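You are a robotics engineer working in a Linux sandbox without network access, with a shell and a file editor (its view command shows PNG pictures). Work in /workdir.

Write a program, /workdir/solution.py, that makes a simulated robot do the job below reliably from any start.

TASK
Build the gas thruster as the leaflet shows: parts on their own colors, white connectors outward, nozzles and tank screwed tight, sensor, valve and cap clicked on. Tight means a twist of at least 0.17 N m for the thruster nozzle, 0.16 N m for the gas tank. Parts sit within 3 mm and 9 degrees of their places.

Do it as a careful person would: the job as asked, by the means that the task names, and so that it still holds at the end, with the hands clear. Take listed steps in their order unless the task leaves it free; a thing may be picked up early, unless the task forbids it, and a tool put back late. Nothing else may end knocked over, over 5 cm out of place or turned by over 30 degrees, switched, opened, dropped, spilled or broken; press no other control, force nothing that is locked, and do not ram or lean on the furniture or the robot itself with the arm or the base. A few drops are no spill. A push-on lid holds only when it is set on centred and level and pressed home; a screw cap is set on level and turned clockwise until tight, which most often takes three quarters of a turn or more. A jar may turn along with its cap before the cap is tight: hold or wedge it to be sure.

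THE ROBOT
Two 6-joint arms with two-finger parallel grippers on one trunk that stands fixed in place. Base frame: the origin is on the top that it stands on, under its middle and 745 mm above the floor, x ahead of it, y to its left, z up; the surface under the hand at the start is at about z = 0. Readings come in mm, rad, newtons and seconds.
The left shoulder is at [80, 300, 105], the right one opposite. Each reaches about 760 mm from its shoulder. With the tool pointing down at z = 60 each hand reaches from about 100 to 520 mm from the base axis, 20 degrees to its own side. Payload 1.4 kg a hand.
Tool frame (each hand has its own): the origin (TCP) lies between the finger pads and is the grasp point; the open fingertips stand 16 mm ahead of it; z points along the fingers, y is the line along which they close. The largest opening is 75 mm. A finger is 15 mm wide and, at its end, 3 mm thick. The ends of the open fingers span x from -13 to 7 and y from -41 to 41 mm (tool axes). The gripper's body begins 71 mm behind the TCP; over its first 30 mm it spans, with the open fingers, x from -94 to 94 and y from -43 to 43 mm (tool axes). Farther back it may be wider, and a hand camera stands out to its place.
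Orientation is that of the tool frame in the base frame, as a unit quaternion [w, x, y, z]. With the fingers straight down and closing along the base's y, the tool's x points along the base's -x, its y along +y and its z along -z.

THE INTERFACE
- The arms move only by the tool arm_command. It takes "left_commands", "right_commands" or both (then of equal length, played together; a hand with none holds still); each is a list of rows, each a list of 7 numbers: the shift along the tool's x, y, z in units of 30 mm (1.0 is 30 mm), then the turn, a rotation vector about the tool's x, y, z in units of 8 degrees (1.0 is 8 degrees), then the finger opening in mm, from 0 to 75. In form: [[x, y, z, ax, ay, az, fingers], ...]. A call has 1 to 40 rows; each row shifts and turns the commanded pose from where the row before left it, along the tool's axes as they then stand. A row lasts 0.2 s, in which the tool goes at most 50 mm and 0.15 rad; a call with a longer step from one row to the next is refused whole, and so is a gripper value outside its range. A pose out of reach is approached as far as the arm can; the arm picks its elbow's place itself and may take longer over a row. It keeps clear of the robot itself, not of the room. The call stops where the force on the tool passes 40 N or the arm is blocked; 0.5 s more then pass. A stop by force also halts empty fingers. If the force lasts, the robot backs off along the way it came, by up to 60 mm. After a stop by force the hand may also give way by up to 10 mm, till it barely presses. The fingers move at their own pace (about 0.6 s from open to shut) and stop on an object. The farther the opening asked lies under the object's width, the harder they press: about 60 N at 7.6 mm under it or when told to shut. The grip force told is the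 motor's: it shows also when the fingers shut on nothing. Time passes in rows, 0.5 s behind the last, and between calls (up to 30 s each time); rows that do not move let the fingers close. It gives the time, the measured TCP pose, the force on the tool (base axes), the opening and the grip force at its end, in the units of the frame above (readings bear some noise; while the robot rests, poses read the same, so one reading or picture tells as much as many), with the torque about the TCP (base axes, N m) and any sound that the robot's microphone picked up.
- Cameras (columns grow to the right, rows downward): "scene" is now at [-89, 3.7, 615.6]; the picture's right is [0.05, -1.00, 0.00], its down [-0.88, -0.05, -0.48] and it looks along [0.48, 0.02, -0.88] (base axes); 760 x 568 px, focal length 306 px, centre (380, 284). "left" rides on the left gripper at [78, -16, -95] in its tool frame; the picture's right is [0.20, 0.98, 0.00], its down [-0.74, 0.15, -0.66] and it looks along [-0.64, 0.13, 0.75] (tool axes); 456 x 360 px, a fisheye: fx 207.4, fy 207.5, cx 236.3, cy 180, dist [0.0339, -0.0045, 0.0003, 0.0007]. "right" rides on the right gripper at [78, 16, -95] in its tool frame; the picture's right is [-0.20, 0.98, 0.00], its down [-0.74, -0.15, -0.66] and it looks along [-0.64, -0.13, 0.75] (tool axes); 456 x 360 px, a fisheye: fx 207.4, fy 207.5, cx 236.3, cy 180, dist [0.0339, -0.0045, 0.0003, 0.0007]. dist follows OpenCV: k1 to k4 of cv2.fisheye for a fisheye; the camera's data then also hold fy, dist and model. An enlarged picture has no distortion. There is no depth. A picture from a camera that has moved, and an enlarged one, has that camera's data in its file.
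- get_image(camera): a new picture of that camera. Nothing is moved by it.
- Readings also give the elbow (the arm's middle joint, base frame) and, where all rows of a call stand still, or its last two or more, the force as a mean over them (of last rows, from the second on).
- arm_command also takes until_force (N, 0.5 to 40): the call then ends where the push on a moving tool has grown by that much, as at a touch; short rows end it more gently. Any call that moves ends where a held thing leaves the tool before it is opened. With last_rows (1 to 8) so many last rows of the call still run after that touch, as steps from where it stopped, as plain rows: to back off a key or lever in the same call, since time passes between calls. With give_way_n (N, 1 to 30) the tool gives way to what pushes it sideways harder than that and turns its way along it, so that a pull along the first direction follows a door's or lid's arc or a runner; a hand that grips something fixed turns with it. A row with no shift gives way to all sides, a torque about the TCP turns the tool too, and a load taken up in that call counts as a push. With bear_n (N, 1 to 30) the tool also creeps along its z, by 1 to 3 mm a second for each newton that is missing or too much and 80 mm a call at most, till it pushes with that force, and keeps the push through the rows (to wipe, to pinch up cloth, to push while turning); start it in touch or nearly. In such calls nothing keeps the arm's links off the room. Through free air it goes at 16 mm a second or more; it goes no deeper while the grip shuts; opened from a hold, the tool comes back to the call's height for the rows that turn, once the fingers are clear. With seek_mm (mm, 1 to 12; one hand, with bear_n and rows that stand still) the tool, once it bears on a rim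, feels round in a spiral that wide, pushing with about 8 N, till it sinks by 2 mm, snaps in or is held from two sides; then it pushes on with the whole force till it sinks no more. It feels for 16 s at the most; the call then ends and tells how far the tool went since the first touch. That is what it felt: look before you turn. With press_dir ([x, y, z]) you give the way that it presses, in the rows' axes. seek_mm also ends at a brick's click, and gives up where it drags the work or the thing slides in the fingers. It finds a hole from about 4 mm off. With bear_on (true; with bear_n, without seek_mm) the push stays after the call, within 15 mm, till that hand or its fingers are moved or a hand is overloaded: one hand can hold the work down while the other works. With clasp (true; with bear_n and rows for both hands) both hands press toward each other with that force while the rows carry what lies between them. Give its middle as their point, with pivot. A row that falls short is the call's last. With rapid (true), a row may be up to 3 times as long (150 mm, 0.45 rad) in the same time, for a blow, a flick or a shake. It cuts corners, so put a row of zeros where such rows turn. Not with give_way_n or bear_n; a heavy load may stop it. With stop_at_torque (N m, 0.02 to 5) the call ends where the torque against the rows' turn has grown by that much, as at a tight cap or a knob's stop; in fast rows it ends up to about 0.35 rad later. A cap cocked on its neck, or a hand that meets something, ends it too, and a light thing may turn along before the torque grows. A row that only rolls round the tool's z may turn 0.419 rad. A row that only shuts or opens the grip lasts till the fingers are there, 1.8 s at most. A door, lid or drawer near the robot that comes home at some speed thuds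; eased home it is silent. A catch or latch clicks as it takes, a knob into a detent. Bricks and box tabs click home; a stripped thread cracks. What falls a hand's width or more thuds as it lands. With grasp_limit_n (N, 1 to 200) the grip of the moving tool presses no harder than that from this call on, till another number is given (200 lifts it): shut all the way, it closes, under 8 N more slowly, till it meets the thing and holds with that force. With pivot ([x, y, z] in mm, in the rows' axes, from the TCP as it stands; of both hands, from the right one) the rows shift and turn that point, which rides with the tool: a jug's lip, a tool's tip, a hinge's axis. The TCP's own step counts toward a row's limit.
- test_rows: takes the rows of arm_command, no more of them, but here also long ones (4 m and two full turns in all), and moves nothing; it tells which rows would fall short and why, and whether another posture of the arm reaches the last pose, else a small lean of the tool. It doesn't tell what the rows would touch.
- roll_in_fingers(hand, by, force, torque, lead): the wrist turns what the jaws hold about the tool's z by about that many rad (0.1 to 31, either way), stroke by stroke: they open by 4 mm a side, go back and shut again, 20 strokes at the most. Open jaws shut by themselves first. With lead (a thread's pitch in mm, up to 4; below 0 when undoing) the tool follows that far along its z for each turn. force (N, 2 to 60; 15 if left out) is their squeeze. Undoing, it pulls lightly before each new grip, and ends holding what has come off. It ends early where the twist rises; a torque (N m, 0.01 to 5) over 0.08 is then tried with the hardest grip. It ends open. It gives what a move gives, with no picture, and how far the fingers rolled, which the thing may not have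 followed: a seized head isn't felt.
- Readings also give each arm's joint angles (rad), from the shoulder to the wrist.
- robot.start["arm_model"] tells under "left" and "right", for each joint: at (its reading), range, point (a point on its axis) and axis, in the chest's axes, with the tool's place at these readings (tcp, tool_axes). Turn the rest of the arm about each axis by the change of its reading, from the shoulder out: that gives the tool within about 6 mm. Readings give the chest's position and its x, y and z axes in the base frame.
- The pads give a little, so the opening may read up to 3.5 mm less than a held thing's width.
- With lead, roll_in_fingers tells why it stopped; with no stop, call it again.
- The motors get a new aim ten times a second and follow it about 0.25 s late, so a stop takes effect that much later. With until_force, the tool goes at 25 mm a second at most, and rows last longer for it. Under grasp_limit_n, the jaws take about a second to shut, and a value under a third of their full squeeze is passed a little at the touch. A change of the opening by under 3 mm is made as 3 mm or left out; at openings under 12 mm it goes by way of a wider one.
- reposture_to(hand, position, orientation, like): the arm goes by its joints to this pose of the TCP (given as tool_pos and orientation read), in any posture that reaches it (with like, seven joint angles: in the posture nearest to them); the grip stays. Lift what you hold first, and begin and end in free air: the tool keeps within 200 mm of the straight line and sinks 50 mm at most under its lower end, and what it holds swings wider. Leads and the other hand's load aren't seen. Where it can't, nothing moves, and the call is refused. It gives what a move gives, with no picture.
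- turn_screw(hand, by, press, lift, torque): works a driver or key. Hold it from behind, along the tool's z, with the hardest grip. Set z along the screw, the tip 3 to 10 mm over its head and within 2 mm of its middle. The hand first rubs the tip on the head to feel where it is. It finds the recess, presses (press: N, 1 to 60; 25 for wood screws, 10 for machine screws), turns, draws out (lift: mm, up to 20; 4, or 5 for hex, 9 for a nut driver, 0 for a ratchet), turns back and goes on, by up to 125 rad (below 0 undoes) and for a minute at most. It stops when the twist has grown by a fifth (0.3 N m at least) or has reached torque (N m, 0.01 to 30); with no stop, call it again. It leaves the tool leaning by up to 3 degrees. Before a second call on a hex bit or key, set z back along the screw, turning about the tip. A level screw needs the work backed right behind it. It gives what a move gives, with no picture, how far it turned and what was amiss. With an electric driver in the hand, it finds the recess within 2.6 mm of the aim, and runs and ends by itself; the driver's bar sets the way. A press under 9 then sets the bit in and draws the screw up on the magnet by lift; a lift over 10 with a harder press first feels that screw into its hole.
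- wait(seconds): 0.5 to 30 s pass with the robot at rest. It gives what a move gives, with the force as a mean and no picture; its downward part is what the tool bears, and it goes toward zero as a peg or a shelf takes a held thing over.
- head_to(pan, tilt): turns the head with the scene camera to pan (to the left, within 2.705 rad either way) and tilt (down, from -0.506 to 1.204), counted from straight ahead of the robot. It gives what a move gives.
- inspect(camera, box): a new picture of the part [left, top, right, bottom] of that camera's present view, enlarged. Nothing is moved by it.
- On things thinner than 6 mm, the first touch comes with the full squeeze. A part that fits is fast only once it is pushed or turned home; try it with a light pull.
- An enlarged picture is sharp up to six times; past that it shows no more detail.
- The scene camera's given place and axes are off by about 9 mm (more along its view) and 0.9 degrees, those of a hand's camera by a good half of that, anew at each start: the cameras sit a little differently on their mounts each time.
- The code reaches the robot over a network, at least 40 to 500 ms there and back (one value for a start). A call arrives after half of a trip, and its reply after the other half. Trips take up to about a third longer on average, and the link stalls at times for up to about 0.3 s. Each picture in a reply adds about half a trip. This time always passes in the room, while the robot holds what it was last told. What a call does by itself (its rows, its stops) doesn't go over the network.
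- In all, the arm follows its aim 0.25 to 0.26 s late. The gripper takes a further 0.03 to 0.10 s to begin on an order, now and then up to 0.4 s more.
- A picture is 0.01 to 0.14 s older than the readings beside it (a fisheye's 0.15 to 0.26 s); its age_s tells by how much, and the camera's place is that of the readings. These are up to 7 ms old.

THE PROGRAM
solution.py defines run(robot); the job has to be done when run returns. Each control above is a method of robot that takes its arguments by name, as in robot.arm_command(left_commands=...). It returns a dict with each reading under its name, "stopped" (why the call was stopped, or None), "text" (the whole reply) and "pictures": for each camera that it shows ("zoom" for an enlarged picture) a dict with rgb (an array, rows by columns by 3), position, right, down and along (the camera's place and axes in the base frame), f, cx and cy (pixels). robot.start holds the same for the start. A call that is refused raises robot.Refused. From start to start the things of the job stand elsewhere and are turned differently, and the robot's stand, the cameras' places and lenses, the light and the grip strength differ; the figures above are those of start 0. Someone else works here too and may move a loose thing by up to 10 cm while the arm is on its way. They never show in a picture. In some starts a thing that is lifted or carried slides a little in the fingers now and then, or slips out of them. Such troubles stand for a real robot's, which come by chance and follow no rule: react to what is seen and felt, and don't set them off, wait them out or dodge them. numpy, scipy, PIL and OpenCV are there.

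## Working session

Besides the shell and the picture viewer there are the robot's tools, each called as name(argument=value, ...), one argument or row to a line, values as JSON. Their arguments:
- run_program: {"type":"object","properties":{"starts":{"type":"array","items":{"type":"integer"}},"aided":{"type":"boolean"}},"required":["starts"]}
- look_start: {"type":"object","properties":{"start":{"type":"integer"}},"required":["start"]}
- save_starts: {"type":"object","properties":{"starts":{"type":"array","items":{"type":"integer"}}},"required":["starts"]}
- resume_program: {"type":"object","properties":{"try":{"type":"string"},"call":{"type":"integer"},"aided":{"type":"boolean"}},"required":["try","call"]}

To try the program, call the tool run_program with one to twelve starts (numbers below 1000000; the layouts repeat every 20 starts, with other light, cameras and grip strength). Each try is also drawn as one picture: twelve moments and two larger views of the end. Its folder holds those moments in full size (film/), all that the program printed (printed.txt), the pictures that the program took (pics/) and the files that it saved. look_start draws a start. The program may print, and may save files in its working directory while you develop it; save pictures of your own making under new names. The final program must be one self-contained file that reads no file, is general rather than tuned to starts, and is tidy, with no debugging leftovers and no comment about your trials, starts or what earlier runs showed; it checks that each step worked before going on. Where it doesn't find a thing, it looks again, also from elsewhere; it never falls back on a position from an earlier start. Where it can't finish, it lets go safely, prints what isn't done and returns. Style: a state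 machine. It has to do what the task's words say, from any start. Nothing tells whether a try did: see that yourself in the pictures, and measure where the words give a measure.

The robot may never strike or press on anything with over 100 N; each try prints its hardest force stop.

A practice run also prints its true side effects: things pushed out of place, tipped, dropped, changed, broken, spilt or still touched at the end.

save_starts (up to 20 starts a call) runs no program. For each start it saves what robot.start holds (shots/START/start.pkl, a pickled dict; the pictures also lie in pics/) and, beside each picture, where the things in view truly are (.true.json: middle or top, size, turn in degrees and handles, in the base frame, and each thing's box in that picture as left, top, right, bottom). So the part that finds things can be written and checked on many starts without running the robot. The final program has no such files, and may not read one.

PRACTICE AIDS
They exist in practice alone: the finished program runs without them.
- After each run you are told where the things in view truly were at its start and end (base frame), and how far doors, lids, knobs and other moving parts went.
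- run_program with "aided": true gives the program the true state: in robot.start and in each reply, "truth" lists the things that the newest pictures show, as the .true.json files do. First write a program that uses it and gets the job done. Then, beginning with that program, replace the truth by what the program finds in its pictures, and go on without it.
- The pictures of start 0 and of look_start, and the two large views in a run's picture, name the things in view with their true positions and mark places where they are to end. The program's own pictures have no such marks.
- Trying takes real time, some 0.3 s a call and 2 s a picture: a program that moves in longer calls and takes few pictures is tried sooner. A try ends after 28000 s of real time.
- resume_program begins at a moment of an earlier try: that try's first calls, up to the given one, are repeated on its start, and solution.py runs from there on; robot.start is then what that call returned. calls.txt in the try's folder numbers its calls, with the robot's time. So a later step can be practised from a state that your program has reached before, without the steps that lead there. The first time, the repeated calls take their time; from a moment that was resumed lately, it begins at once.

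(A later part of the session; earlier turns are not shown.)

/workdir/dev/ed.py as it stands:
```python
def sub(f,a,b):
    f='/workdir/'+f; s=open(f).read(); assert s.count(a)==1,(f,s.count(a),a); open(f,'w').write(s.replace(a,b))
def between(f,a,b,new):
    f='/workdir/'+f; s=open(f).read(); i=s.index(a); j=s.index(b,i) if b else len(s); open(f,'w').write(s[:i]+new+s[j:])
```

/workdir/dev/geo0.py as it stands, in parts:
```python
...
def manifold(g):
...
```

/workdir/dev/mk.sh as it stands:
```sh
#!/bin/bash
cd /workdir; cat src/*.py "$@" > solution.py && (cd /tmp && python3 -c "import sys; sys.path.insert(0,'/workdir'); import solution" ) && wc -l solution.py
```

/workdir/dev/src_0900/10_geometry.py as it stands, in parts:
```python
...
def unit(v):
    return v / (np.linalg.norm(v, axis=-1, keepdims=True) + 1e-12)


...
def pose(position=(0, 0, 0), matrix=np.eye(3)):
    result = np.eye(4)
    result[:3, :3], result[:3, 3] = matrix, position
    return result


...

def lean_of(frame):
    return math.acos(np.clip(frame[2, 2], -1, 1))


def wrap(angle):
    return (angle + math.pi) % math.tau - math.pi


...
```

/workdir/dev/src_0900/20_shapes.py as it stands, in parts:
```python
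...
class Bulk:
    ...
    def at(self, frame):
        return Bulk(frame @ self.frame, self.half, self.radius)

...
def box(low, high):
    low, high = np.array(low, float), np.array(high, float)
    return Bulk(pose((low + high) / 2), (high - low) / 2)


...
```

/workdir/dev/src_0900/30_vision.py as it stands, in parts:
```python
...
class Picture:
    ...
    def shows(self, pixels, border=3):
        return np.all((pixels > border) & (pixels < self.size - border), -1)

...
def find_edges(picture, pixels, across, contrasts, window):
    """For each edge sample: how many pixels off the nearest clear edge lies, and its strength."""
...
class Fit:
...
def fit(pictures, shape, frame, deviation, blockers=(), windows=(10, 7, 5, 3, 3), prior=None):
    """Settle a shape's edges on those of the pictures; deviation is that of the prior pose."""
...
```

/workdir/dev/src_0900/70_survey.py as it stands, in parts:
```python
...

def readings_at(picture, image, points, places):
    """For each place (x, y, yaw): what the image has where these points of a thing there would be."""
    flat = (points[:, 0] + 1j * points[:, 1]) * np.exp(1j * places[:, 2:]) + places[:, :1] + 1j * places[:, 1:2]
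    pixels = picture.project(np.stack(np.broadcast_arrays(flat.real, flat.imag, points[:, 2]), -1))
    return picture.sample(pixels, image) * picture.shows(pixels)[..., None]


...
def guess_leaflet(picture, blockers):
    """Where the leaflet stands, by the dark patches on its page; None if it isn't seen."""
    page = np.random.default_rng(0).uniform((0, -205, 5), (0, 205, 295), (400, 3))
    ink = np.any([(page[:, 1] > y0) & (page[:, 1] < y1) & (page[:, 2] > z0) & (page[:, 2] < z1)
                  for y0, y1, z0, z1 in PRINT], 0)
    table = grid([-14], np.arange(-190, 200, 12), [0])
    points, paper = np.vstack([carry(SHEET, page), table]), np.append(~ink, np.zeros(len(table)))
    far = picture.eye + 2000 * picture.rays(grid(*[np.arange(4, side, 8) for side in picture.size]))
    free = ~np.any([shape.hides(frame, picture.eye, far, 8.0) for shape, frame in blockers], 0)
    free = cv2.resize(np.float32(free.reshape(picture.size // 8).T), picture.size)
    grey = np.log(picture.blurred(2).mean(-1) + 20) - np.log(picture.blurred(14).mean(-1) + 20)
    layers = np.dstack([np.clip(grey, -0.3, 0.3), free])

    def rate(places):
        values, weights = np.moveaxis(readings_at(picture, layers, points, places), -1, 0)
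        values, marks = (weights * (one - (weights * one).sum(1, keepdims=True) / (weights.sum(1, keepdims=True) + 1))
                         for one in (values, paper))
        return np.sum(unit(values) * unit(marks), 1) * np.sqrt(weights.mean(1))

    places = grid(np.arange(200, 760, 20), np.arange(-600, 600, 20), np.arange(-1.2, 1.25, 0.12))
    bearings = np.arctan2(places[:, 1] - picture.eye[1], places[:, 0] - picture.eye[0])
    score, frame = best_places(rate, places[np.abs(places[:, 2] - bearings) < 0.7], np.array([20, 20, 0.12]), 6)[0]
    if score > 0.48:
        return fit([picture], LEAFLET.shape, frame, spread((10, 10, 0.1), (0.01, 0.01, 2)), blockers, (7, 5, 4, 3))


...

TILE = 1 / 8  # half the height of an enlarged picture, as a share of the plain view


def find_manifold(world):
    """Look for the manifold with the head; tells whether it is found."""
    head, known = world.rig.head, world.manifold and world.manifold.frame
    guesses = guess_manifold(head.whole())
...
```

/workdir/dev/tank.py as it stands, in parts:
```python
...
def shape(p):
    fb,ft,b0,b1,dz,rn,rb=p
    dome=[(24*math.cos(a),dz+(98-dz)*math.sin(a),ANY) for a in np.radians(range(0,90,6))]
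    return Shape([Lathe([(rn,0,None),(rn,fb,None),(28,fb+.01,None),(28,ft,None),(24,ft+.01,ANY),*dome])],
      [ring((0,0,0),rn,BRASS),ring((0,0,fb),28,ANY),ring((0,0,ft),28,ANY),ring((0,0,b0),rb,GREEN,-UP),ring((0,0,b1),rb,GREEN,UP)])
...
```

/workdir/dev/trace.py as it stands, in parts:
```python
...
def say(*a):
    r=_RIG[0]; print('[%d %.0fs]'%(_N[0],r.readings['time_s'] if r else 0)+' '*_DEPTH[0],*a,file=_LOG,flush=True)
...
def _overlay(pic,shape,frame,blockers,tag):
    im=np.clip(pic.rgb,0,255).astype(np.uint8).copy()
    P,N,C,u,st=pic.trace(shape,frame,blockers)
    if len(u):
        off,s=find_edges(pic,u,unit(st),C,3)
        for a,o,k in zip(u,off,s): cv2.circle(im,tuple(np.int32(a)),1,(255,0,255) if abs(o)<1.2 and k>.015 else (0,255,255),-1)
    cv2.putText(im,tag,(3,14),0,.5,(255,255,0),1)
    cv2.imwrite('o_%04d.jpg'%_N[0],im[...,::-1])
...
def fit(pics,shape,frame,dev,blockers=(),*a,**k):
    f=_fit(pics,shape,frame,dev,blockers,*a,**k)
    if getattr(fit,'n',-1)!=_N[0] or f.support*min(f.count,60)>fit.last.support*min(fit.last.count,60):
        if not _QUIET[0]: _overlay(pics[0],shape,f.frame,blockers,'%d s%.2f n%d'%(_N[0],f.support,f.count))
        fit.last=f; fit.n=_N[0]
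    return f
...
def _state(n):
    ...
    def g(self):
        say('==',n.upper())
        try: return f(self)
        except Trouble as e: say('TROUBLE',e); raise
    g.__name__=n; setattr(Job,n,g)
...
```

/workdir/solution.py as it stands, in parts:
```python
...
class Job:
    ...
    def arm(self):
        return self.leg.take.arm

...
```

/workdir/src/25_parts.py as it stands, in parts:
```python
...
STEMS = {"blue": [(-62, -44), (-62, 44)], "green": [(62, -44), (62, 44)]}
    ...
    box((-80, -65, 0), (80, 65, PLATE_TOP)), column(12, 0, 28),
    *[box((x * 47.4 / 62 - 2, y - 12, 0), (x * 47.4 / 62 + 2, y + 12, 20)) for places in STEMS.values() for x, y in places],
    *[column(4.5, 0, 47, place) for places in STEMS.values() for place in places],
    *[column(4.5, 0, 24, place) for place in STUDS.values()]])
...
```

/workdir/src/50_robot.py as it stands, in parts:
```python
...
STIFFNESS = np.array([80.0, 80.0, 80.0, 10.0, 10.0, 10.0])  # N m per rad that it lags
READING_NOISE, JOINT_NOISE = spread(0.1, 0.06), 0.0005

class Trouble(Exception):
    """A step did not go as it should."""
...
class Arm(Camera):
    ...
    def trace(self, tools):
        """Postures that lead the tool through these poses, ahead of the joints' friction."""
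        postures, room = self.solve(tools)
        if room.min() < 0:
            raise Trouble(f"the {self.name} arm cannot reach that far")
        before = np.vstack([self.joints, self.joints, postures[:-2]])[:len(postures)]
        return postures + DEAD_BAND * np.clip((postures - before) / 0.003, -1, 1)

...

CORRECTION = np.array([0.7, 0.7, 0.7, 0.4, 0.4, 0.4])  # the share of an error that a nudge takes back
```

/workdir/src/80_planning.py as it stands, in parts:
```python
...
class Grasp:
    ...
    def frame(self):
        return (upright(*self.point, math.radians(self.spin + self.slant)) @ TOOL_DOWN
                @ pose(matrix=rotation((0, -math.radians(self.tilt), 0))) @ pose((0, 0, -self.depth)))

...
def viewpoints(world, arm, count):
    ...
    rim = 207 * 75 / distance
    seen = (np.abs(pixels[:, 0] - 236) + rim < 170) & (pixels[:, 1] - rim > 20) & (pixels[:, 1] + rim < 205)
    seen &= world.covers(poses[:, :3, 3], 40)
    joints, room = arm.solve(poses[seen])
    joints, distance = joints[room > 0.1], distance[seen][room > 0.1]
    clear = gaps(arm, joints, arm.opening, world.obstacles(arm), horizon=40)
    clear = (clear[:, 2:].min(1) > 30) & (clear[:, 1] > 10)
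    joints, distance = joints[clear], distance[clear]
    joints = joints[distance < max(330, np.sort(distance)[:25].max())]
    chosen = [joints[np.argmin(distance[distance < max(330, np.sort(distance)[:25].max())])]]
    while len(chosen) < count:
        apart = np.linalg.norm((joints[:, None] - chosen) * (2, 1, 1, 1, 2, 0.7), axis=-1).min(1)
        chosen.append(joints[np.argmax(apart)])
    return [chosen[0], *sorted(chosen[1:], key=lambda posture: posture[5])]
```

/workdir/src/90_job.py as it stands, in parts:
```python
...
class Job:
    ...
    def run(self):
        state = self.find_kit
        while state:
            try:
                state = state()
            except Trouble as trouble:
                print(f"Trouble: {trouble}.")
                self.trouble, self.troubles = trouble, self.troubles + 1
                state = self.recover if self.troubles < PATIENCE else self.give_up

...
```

```bash
cd /workdir && dev/mk.sh && awk 'length>120{print FILENAME":"FNR": "length}' src/*.py; python3 - <<'E'
import ast,re,collections
s=open('/workdir/solution.py').read(); t=ast.parse(s)
words=collections.Counter(re.findall(r'\w+',s))
for n in ast.walk(t):
    if isinstance(n,(ast.FunctionDef,ast.ClassDef)) and words[n.name]<2: print('unused',n.name)
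    if isinstance(n,ast.Name) and isinstance(n.ctx,ast.Store) and words[n.id]<2: print('unused',n.id)
    if isinstance(n,ast.Attribute) and isinstance(n.ctx,ast.Store) and words[n.attr]<2: print('unused attr',n.attr)
    if isinstance(n,ast.alias) and words[(n.asname or n.name)]<2: print('import',n.name)
    if isinstance(n,ast.FunctionDef):
        names=[x.id for x in ast.walk(n) if isinstance(x,ast.Name) and isinstance(x.ctx,ast.Load)]
        for a in n.args.args:
            if a.arg not in names and a.arg!='self': print('arg',n.name,a.arg)
        for x in ast.walk(n):
            if isinstance(x,ast.Name) and isinstance(x.ctx,ast.Store) and x.id not in names and x.id!='_': print('local',n.name,x.id)
E
grep -n -B3 "^# ------" solution.py | grep -v "^--" | awk -F'[-:]' '{print}' | cut -c1-70 | head -70; cat src/20_shapes.py | sed -n 1,168p
```

```text
2524 solution.py
src/25_parts.py:124: 124
unused lean_of
arg outline eye
unused __post_init__
unused __getitem__
10-from scipy.spatial import ConvexHull, cKDTree
11-from scipy.spatial.transform import Rotation
12-
13:# ---------------------------------------------------------------- 
86-    return np.concatenate([np.ones(3) * position, np.ones(3) * np.r
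87-
88-
89:# ---------------------------------------------------------------- 
285-    return Bulk(pose((*centre, (low + high) / 2)), np.array([0, 0,
286-
287-
288:# ----------------------------------------------------------------
463-            [Seat(COLLAR, upright(0, 0, PLATE_TOP + 22), 86, 58)]]
464-
465-
466:# ----------------------------------------------------------------
499-                     for z in (2, kind.height / 2, kind.height - 2
500-
501-
502:# ----------------------------------------------------------------
677-EDGE_NOISE = 1.5  # pixels, allowing for neighbouring samples erri
678-
679-
680:# ----------------------------------------------------------------
797-                                np.radians([0.001, 0.03, 0.08, 0.1
798-
799-
800:# ----------------------------------------------------------------
1075-
1076-
1077-CORRECTION = np.array([0.7, 0.7, 0.7, 0.4, 0.4, 0.4])  # the shar
1078:# ---------------------------------------------------------------
1299-    return np.minimum(result, horizon)
1300-
1301-
1302:# ---------------------------------------------------------------
1403-    return inverse(manifold) @ found.frame if found.support > 0.4
1404-
1405-
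1406:# ---------------------------------------------------------------
1613-    return bool(found)
1614-
1615-
1616:# ---------------------------------------------------------------
1976-    return [chosen[0], *sorted(chosen[1:], key=lambda posture: po
1977-
1978-
1979:# ---------------------------------------------------------------
2153-    check(world, arm, part)
2154-
2155-
2156:# ---------------------------------------------------------------
2291-    raise Trouble(f"the {part.kind.name} does not come tight")
2292-
2293-
2294:# ---------------------------------------------------------------
# ---------------------------------------------------------------- shapes
# An edge has a contrast: the direction in RGB in which its inner side stands out.

ANY = (0.0, 0.0, 0.0)
DARK = (-0.4, -0.4, -0.4)
BRIGHT = (0.4, 0.4, 0.4)
BLUE = (-1.0, 0.0, 1.0)
GREEN = (-1.0, 1.4, -0.4)
RED = (1.0, -0.7, -0.3)
YELLOW = (0.6, 0.4, -1.0)
ORANGE = (1.0, -0.2, -0.8)
BRASS = (0.7, 0.3, -1.0)


def edge_rows(points, tangents, outward, contrast):
    """Edge samples as rows of point, tangent, outward direction and contrast."""
    columns = np.broadcast_arrays(points, tangents, outward, np.array(contrast, float))
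    return np.hstack(columns).astype(float)


def ring(centre, radius, contrast, outward=None, step=1.6):
    angles = np.linspace(0, math.tau, max(8, int(math.tau * radius / step)), endpoint=False)
    spokes = np.stack([np.cos(angles), np.sin(angles), 0 * angles], 1)
    return edge_rows(centre + radius * spokes, np.cross(UP, spokes),
                     spokes if outward is None else outward, contrast)


def stroke(start, end, outward, contrast, step=1.6):
    start, end = np.array(start, float), np.array(end, float)
    count = max(2, int(np.linalg.norm(end - start) / step))
    points = start + (np.arange(count)[:, None] + 0.5) / count * (end - start)
    return edge_rows(points, unit(end - start), np.array(outward, float), contrast)


class Lathe:
    """A round solid, from (radius, z, contrast of the flank that follows) going up."""

    def __init__(self, profile, centre=(0, 0)):
        self.centre = np.array([*centre, 0.0])
        self.profile = profile
        radii, levels = [p[0] for p in profile], [p[1] for p in profile]
        self.levels = np.linspace(levels[0] + 0.1, levels[-1] - 0.1,
                                  int((levels[-1] - levels[0]) / 1.2) + 2)
        self.radii = np.interp(self.levels, levels, radii)

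    def hides(self, eye, points, margin):
        points = points - self.centre
        sight = eye - self.centre - points
        part = (self.levels - points[:, 2:]) / (sight[:, 2:] + 1e-9)
        off = np.hypot(points[:, :1] + part * sight[:, :1], points[:, 1:2] + part * sight[:, 1:2])
        return ((part > 1e-3) & (part < 1) & (off < self.radii + margin)).any(1)

    def outline(self, eye):
        eye = eye - self.centre
        reach, bearing = math.hypot(eye[0], eye[1]) + 1e-6, math.atan2(eye[1], eye[0])
        rows = []
        for (r0, z0, contrast), (r1, z1, _) in zip(self.profile, self.profile[1:]):
            if contrast is None or z1 - z0 < 0.3:
                continue
            slope = (r1 - r0) / (z1 - z0)
            cosine = (r0 + slope * (eye[2] - z0)) / reach
            if abs(cosine) > 0.97:
                continue
            for side in (-1, 1):
                out = heading(bearing + side * math.acos(cosine))
                rows.append(stroke(self.centre + r0 * out + z0 * UP, self.centre + r1 * out + z1 * UP,
                                   out - slope * UP, contrast))
        return rows


class Block:
    """A box with rounded edges, from its low and high corner."""

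    def __init__(self, low, high, contrast=None, crease=None, rounding=0.7):
        self.low, self.high = np.array(low, float), np.array(high, float)
        self.contrast, self.crease, self.rounding = contrast, crease, rounding

    def hides(self, eye, points, margin):
        margin = margin - self.rounding / 2
        sight = eye - points + 1e-9
        first, second = (self.low - margin - points) / sight, (self.high + margin - points) / sight
        enter, leave = np.minimum(first, second).max(1), np.maximum(first, second).min(1)
        return (enter < leave) & (leave > 0) & (enter < 1)

    def outline(self, eye):
        rows, axes = [], np.eye(3)
        if self.contrast is None:
            return rows
        middle, half = (self.low + self.high) / 2, (self.high - self.low) / 2 - self.rounding
        for along, sign_a, sign_b in itertools.product(range(3), (-1, 1), (-1, 1)):
            faces = sign_a * axes[along - 1], sign_b * axes[along - 2]
            centre = middle + (faces[0] + faces[1]) * half
            seen = [face @ unit(eye - centre) > 0.02 for face in faces]
            if not any(seen) or (all(seen) and self.crease is None):
                continue
            out = unit(faces[0] + faces[1])
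            if not all(seen):
                normal = unit(np.cross(axes[along], eye - centre))
                out = normal * np.sign(normal @ out)
            centre, span = centre + self.rounding * out, (half[along] - 0.5) * axes[along]
            rows.append(stroke(centre - span, centre + span, faces[0] if all(seen) else out,
                               self.crease if all(seen) else self.contrast))
        return rows


class Hull:
    """A convex solid that only hides what lies behind it."""

    def __init__(self, corners):
        self.planes = np.unique(ConvexHull(corners).equations.round(6), axis=0)

    def hides(self, eye, points, margin):
        heights = points @ self.planes[:, :3].T + self.planes[:, 3] - margin
        rates = (eye - points) @ self.planes[:, :3].T + 1e-9
        enter = np.where(rates < 0, -heights / rates, 0).max(1)
        leave = np.where(rates > 0, -heights / rates, 1).min(1)
        return np.maximum(enter, 0) < np.minimum(leave, 1)

    def outline(self, eye):
        return []


class Balls:
    """Balls (x, y, z, radius) that only hide what lies behind them."""

    def __init__(self, balls):
        self.centres, self.radii = balls[:, :3], balls[:, 3]

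    def hides(self, eye, points, margin):
        along = np.clip(unit(points - eye) @ (self.centres - eye).T, 0, np.linalg.norm(points - eye, axis=1)[:, None])
        return (np.sum((self.centres - eye) ** 2, 1) - along ** 2 < (self.radii + margin) ** 2).any(1)


class Shape:
    """Solids, and the edges that are marked on them."""

    def __init__(self, solids, marks=()):
        self.solids, self.marks = solids, list(marks)

    def hides(self, frame, eye, points, margin):
        local = inverse(frame)
        eye, points = carry(local, eye), carry(local, points)
        return np.any([solid.hides(eye, points, margin) for solid in self.solids], 0)

    def edges(self, frame, eye, blockers=()):
        """Points, normals across the line of sight and contrasts of the edges in view."""
        local_eye = carry(inverse(frame), eye)
        rows = np.vstack(self.marks + [r for solid in self.solids for r in solid.outline(local_eye)])
        points, turn = carry(frame, rows[:, :3]), frame[:3, :3].T
        normals = unit(np.cross(rows[:, 3:6] @ turn, points - eye))
        normals *= np.sign(np.sum(normals * (rows[:, 6:9] @ turn), 1) + 1e-9)[:, None]
        hidden = self.hides(frame, eye, points, -0.3)
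        for shape, place in blockers:
            hidden |= shape.hides(place, eye, points, 1.0)
        return points[~hidden], normals[~hidden], rows[~hidden, 9:]


class Group:
    """Shapes that are seen as one, each with its place in the group."""

    def __init__(self, members):
        self.members = members

    def edges(self, frame, eye, blockers=()):
        placed = [(shape, frame @ place) for shape, place in self.members]
        edges = [shape.edges(place, eye, [*blockers, *placed[:index], *placed[index + 1:]])
                 for index, (shape, place) in enumerate(placed)]
        return [np.vstack(column) for column in zip(*edges)]
```

```bash
cd /workdir && cat src/30_vision.py
```

```text
# ---------------------------------------------------------------- vision

class Picture:
    """A picture with its camera; the frame's axes are right, down and along the view."""

    def __init__(self, data):
        self.rgb = cv2.GaussianBlur(np.asarray(data["rgb"], np.float32), (0, 0), 0.8)
        self.size = np.array(self.rgb.shape[1::-1])
        self.lens, self.frame = Lens(data), camera_frame(data)
        self.blurs, self.masks = {}, {}

    @property
    def eye(self):
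        return self.frame[:3, 3]

    def project(self, points):
        return self.lens.project(carry(inverse(self.frame), points))

    def rays(self, pixels):
        return self.lens.rays(pixels) @ self.frame[:3, :3].T

    def on_level(self, pixels, height):
        rays = self.rays(pixels)
        return self.eye + rays * (height - self.eye[2]) / np.minimum(rays[..., 2:], -1e-3)

    def shows(self, pixels, border=3):
        return np.all((pixels > border) & (pixels < self.size - border), -1)

    def sample(self, pixels, image=None):
        grid = (pixels.reshape(-1, pixels.shape[-2], 2) - 0.5).astype(np.float32)
        values = cv2.remap(self.rgb if image is None else image, grid, None, cv2.INTER_LINEAR,
                           borderMode=cv2.BORDER_REPLICATE)
        return values.reshape(*pixels.shape[:-1], -1)

    def tints(self):
        """Hue, saturation and value against the colour of the surroundings."""
        ground = cv2.medianBlur(np.uint8(cv2.resize(self.rgb, None, fx=0.125, fy=0.125)), 21)
        ground = cv2.resize(cv2.blur(np.float32(ground), (5, 5)), self.size) + 4
        return cv2.cvtColor((self.rgb + 4) / ground, cv2.COLOR_RGB2HSV)

    def mask(self, tint):
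        if tint not in self.masks:
            hue, saturation, _ = np.moveaxis(self.tints, -1, 0)
            near = np.abs((hue - tint.hue + 180) % 360 - 180) < tint.width
            self.masks[tint] = np.uint8(near & (saturation > tint.saturation))
        return self.masks[tint]

    def blurred(self, blur):
        if blur not in self.blurs:
            self.blurs[blur] = cv2.GaussianBlur(self.rgb, (0, 0), blur)
        return self.blurs[blur]

    def trace(self, shape, frame, blockers):
        """A shape's edges here: points, normals, contrasts, pixels and pixels per mm of normal."""
        points, normals, contrasts = shape.edges(frame, self.eye, blockers)
        pixels = self.project(points)
        steps = (self.project(points + 0.1 * normals) - pixels) / 0.1
        keep = self.shows(pixels)
        return points[keep], normals[keep], contrasts[keep], pixels[keep], steps[keep]


class Lens:
    def __init__(self, data):
        self.focal, self.centre = data["f"], np.array([data["cx"], data["cy"]])
        self.bend = np.array(data["dist"]) if data.get("model") == "fisheye" else None

    def project(self, points):
        flat, depth = points[..., :2], points[..., 2:]
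        if self.bend is None:
            return self.centre + self.focal * flat / np.maximum(depth, 1e-3)
        angle = np.arctan2(np.linalg.norm(flat, axis=-1, keepdims=True), depth)
        return self.centre + self.focal * unit(flat) * self.bent(angle)

    def bent(self, angle):
        return angle * np.polyval([*self.bend[::-1], 1], angle ** 2)

    def rays(self, pixels):
        flat = (np.asarray(pixels, float) - self.centre) / self.focal
        if self.bend is None:
            return unit(np.concatenate([flat, np.ones_like(flat[..., :1])], -1))
        angles = np.linspace(0, 1.7, 200)
        angle = np.interp(np.linalg.norm(flat, axis=-1, keepdims=True), self.bent(angles), angles)
        return np.concatenate([unit(flat) * np.sin(angle), np.cos(angle)], -1)


def camera_frame(data):
    axes = np.array([data["right"], data["down"], data["along"]], float).T
    return pose(data["position"], Rotation.from_matrix(axes).as_matrix())


def edge_strength(slopes, levels, contrasts):
    """How well colour slopes across edges agree with their contrasts, relative to the light."""
    signed = -np.sum(slopes * contrasts, -1)
    strength = np.where(contrasts.any(-1), signed, 0.55 * np.linalg.norm(slopes, axis=-1))
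    return strength / (levels + 40)


def search(picture, shape, frame, radius, blockers=(), blur=2.0):
    """Slide the shape over the level it stands on, by up to radius; gives best pose and score."""
    points, _, contrasts, pixels, steps = picture.trace(shape, frame, blockers)
    if len(points) < 12:
        return frame, 0.0
    pick = np.linspace(0, len(points) - 1, min(len(points), 160)).astype(int)
    points, contrasts, across = points[pick], contrasts[pick], unit(steps[pick])
    spacing = max(blur / np.median(np.linalg.norm(steps, axis=1)), radius / 30)
    blur = max(blur, 0.6 * spacing * np.median(np.linalg.norm(steps, axis=1)))
    ticks = np.arange(-radius, radius + spacing, spacing)
    shifts = np.array([(x, y, 0) for x in ticks for y in ticks if math.hypot(x, y) <= radius])
    image = picture.blurred(round(2 * blur) / 2)
    pixels = picture.project(points + shifts[:, None])
    outer, inner = (picture.sample(pixels + s * blur * across, image) for s in (1, -1))
    strength = edge_strength(outer - inner, (outer + inner).mean(-1) / 2, contrasts)
    scores = np.mean(np.tanh(np.maximum(strength, 0) / 0.15) * picture.shows(pixels), 1)
    return shifted(frame, shifts[np.argmax(scores)]), float(scores.max())


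def find_edges(picture, pixels, across, contrasts, window):
    """For each edge sample: how many pixels off the nearest clear edge lies, and its strength."""
    offsets = np.arange(-window - 3, window + 3.1, 0.5)
    lines = pixels[:, None] + offsets[:, None] * across[:, None]
    sideways = (across[:, ::-1] * (-1.5, 1.5))[:, None]
    colours = sum(picture.sample(lines + k * sideways) for k in (-1, 0, 1)) / 3
    slopes = 2 * gaussian_filter1d(colours, 1.5, axis=1, order=1)
    strength = edge_strength(slopes, colours.mean((1, 2))[:, None], contrasts[:, None])[:, 5:-5]
    offsets, rows = offsets[5:-5], np.arange(len(pixels))
    before, here, after = strength[:, :-2], strength[:, 1:-1], strength[:, 2:]
    peaks = np.where((here >= before) & (here > after), here, 0)
    best = np.argmax(np.sqrt(np.maximum(peaks, 0)) * np.exp(-0.8 * (offsets[1:-1] / window) ** 2), 1)
    before, here, after = before[rows, best], here[rows, best], after[rows, best]
    fine = 0.25 * (before - after) / np.minimum(before - 2 * here + after, -1e-9)
    return offsets[best + 1] + np.clip(fine, -0.5, 0.5), peaks[rows, best]


@dataclass
class Fit:
    frame: np.ndarray
    information: np.ndarray
    support: float  # the share of the edge samples that are found
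    count: int  # how many those are

    @property
    def evidence(self):
        """The samples found beyond those that chance would give."""
        return self.count * (1 - 0.3 / max(self.support, 0.01))


def fit(pictures, shape, frame, deviation, blockers=(), windows=(10, 7, 5, 3, 3), prior=None):
    """Settle a shape's edges on those of the pictures; deviation is that of the prior pose."""
    prior = frame if prior is None else prior
    stiffness = np.diag(1 / deviation ** 2)
    for window in windows:
        gains, offsets, trust = [], [], []
        for picture in pictures:
            points, normals, contrasts, pixels, steps = picture.trace(shape, frame, blockers)
            if len(points) == 0:
                continue
            offset, strength = find_edges(picture, pixels, unit(steps), contrasts, window)
            lever = np.hstack([normals, np.cross(points - frame[:3, 3], normals)])
            gains.append(lever * np.linalg.norm(steps, axis=1)[:, None])
            offsets.append(offset)
            trust.append(np.clip((strength - 0.008) / 0.025, 0, 1))
        if not gains:
            return Fit(frame, np.zeros((6, 6)), 0.0, 0)
        gains, offsets, trust = np.vstack(gains), np.concatenate(offsets), np.concatenate(trust)
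        pull, twist = stiffness @ difference(prior, frame), np.zeros(6)
        for scale in np.geomspace(window, max(0.25 * window, 0.9), 8):
            weights = trust / (1 + ((offsets - gains @ twist) / scale) ** 2) ** 2
            weighted = gains.T * weights / EDGE_NOISE ** 2
            twist = np.linalg.solve(weighted @ gains + stiffness, weighted @ offsets + pull)
        frame = nudged(frame, twist)
    agree = trust * (np.abs(offsets - gains @ twist) < 1.2)
    return Fit(frame, weighted @ gains, float(agree.mean()), int(agree.sum()))


EDGE_NOISE = 1.5  # pixels, allowing for neighbouring samples erring alike
```

```bash
cd /workdir && cat > /tmp/e.py <<'E'
exec(open('/workdir/dev/ed.py').read())
import re,glob
s=open('src/00_header.py').read()
open('src/00_header.py','w').write('''"""Builds the cold gas thruster as its leaflet shows.

The head's camera finds the leaflet, the manifold and the parts by their colours and outlines.
Each arm learns its own errors from looks at the manifold. Then, seat by seat in the leaflet's
order, a part is fetched, lined up under the hand's camera, lowered by feel, clicked on or screwed
tight, and looked at. The state machine that runs all this is Job, at the end of the file.
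"""
'''+s)
between('src/10_geometry.py','def lean_of(','def wrap(','')
sub('src/30_vision.py','''

EDGE_NOISE = 1.5  # pixels, allowing for neighbouring samples erring alike
''','')
sub('src/30_vision.py','''vision

class Picture''','''vision

EDGE_NOISE = 1.5  # pixels, allowing for neighbouring samples erring alike


class Picture''')
between('src/30_vision.py','def fit(','        pull, twist = ','''def fit(picture, shape, frame, deviation, blockers, windows, prior=None):
    """Settle a shape's edges on those of a picture; deviation is that of the prior pose."""
    prior = frame if prior is None else prior
    stiffness = np.diag(1 / deviation ** 2)
    for window in windows:
        points, normals, contrasts, pixels, steps = picture.trace(shape, frame, blockers)
        if len(points) == 0:
            return Fit(frame, np.zeros((6, 6)), 0.0, 0)
        offsets, strength = find_edges(picture, pixels, unit(steps), contrasts, window)
        levers = np.hstack([normals, np.cross(points - frame[:3, 3], normals)])
        gains, trust = levers * np.linalg.norm(steps, axis=1)[:, None], np.clip((strength - 0.008) / 0.025, 0, 1)
''')
for f in glob.glob('src/*.py'):
    s=open(f).read(); t=s.replace('fit([picture], ','fit(picture, ')
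    if t!=s: open(f,'w').write(t)
sub('dev/trace.py','_overlay(pics[0],','_overlay(pics,')
sub('src/30_vision.py','''        grid = (pixels.reshape(-1, pixels.shape[-2], 2) - 0.5).astype(np.float32)
        values = cv2.remap(self.rgb if image is None else image, grid, None''','''        places = (pixels.reshape(-1, pixels.shape[-2], 2) - 0.5).astype(np.float32)
        values = cv2.remap(self.rgb if image is None else image, places, None''')
sub('src/20_shapes.py','[np.vstack(column) for column in zip(*edges)]','[np.vstack(arrays) for arrays in zip(*edges)]')
sub('src/50_robot.py','''

CORRECTION = np.array([0.7, 0.7, 0.7, 0.4, 0.4, 0.4])  # the share of an error that a nudge takes back
''','''

''')
sub('src/50_robot.py','''READING_NOISE, JOINT''','''CORRECTION = np.array([0.7, 0.7, 0.7, 0.4, 0.4, 0.4])  # the share of an error that a nudge takes back
READING_NOISE, JOINT''')
sub('src/70_survey.py','''TILE = 1 / 8  # half the height of an enlarged picture, as a share of the plain view


''','')
sub('src/70_survey.py','''anew

def readings_at''','''anew

TILE = 1 / 8  # half the height of an enlarged picture, as a share of the plain view


def readings_at''')
sub('src/25_parts.py','''    *[box((x * 47.4 / 62 - 2, y - 12, 0), (x * 47.4 / 62 + 2, y + 12, 20)) for places in STEMS.values() for x, y in places],
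''','''    *[box((x - 2, y - 12, 0), (x + 2, y + 12, 20)) for x in (-47.4, 47.4) for y in (-44, 44)],
''')
between('src/80_planning.py','''    joints = joints[distance < max(330''','''    while len(chosen) < count''','''    if len(joints) == 0:
        raise Trouble(f"the {arm.name} hand finds no view of the manifold")
    chosen, joints = [joints[np.argmin(distance)]], joints[distance <= max(330, np.sort(distance)[:25].max())]
''')
E
python3 /tmp/e.py; sed -n '/^def viewpoints/,$p' src/80_planning.py | tail -14; dev/mk.sh; grep -n -B3 "^# ------" solution.py | grep -v "^--" | cut -c1-40 | awk 'NR%4==2||NR%4==3' | grep -v -- "-$"; grep -n "fit(" solution.py | cut -c1-140; grep -n "lean_of\|fit(\[" dev/trace.py dev/lib.py dev/p0.py dev/aid.py
```

```text
    joints, room = arm.solve(poses[seen])
    joints, distance = joints[room > 0.1], distance[seen][room > 0.1]
    clear = gaps(arm, joints, arm.opening, world.obstacles(arm), horizon=40)
    clear = (clear[:, 2:].min(1) > 30) & (clear[:, 1] > 10)
    joints, distance = joints[clear], distance[clear]
    if len(joints) == 0:
        raise Trouble(f"the {arm.name} hand finds no view of the manifold")
    chosen, joints = [joints[np.argmin(distance)]], joints[distance <= max(330, np.sort(distance)[:25].max())]
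    while len(chosen) < count:
        apart = np.linalg.norm((joints[:, None] - chosen) * (2, 1, 1, 1, 2, 0.7), axis=-1).min(1)
        chosen.append(joints[np.argmax(apart)])
    return [chosen[0], *sorted(chosen[1:], key=lambda posture: posture[5])]


2521 solution.py
18-from scipy.spatial.transform import R
655:def fit(picture, shape, frame, deviation, blockers, windows, prior=None):
1310:        found = fit(picture, shape, start, deviation, blockers, WINDOWS)
1336:            other = fit(picture, kind.shape, found.frame @ change, spread(2, 1), blockers, WINDOWS[2:])
1380:        found = fit(picture, shape, start, deviation, blockers, WINDOWS[1:], prior)
1396:    fits = [fit(picture, part.kind.shape, shifted(home, height * UP), deviation, blockers, WINDOWS)
1451:        return fit(picture, LEAFLET.shape, frame, spread((10, 10, 0.1), (0.01, 0.01, 2)), blockers, (7, 5, 4, 3))
1499:        found = fit(picture, kind.shape, frame, spread(10, (0.5, 0.5, 10 if turns else 0.01)), blockers, (6, 4, 3, 3))
```

```bash
cd /workdir && cat > /tmp/e.py <<'E'
exec(open('/workdir/dev/ed.py').read())
sub('src/90_job.py','''            except Trouble as trouble:
                print''','''            except (Trouble, ValueError, IndexError) as trouble:  # the last two: nothing was left to choose from
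                print''')
sub('dev/trace.py',"except Trouble as e: say('TROUBLE',e); raise","except Exception as e:\n            import traceback; say('TROUBLE',e,'' if isinstance(e,Trouble) else 'BUG '+traceback.format_exc()); raise")
E
python3 /tmp/e.py; dev/mk.sh dev/trace.py; cp -r src dev/src_1030
```

```text
2640 solution.py
```

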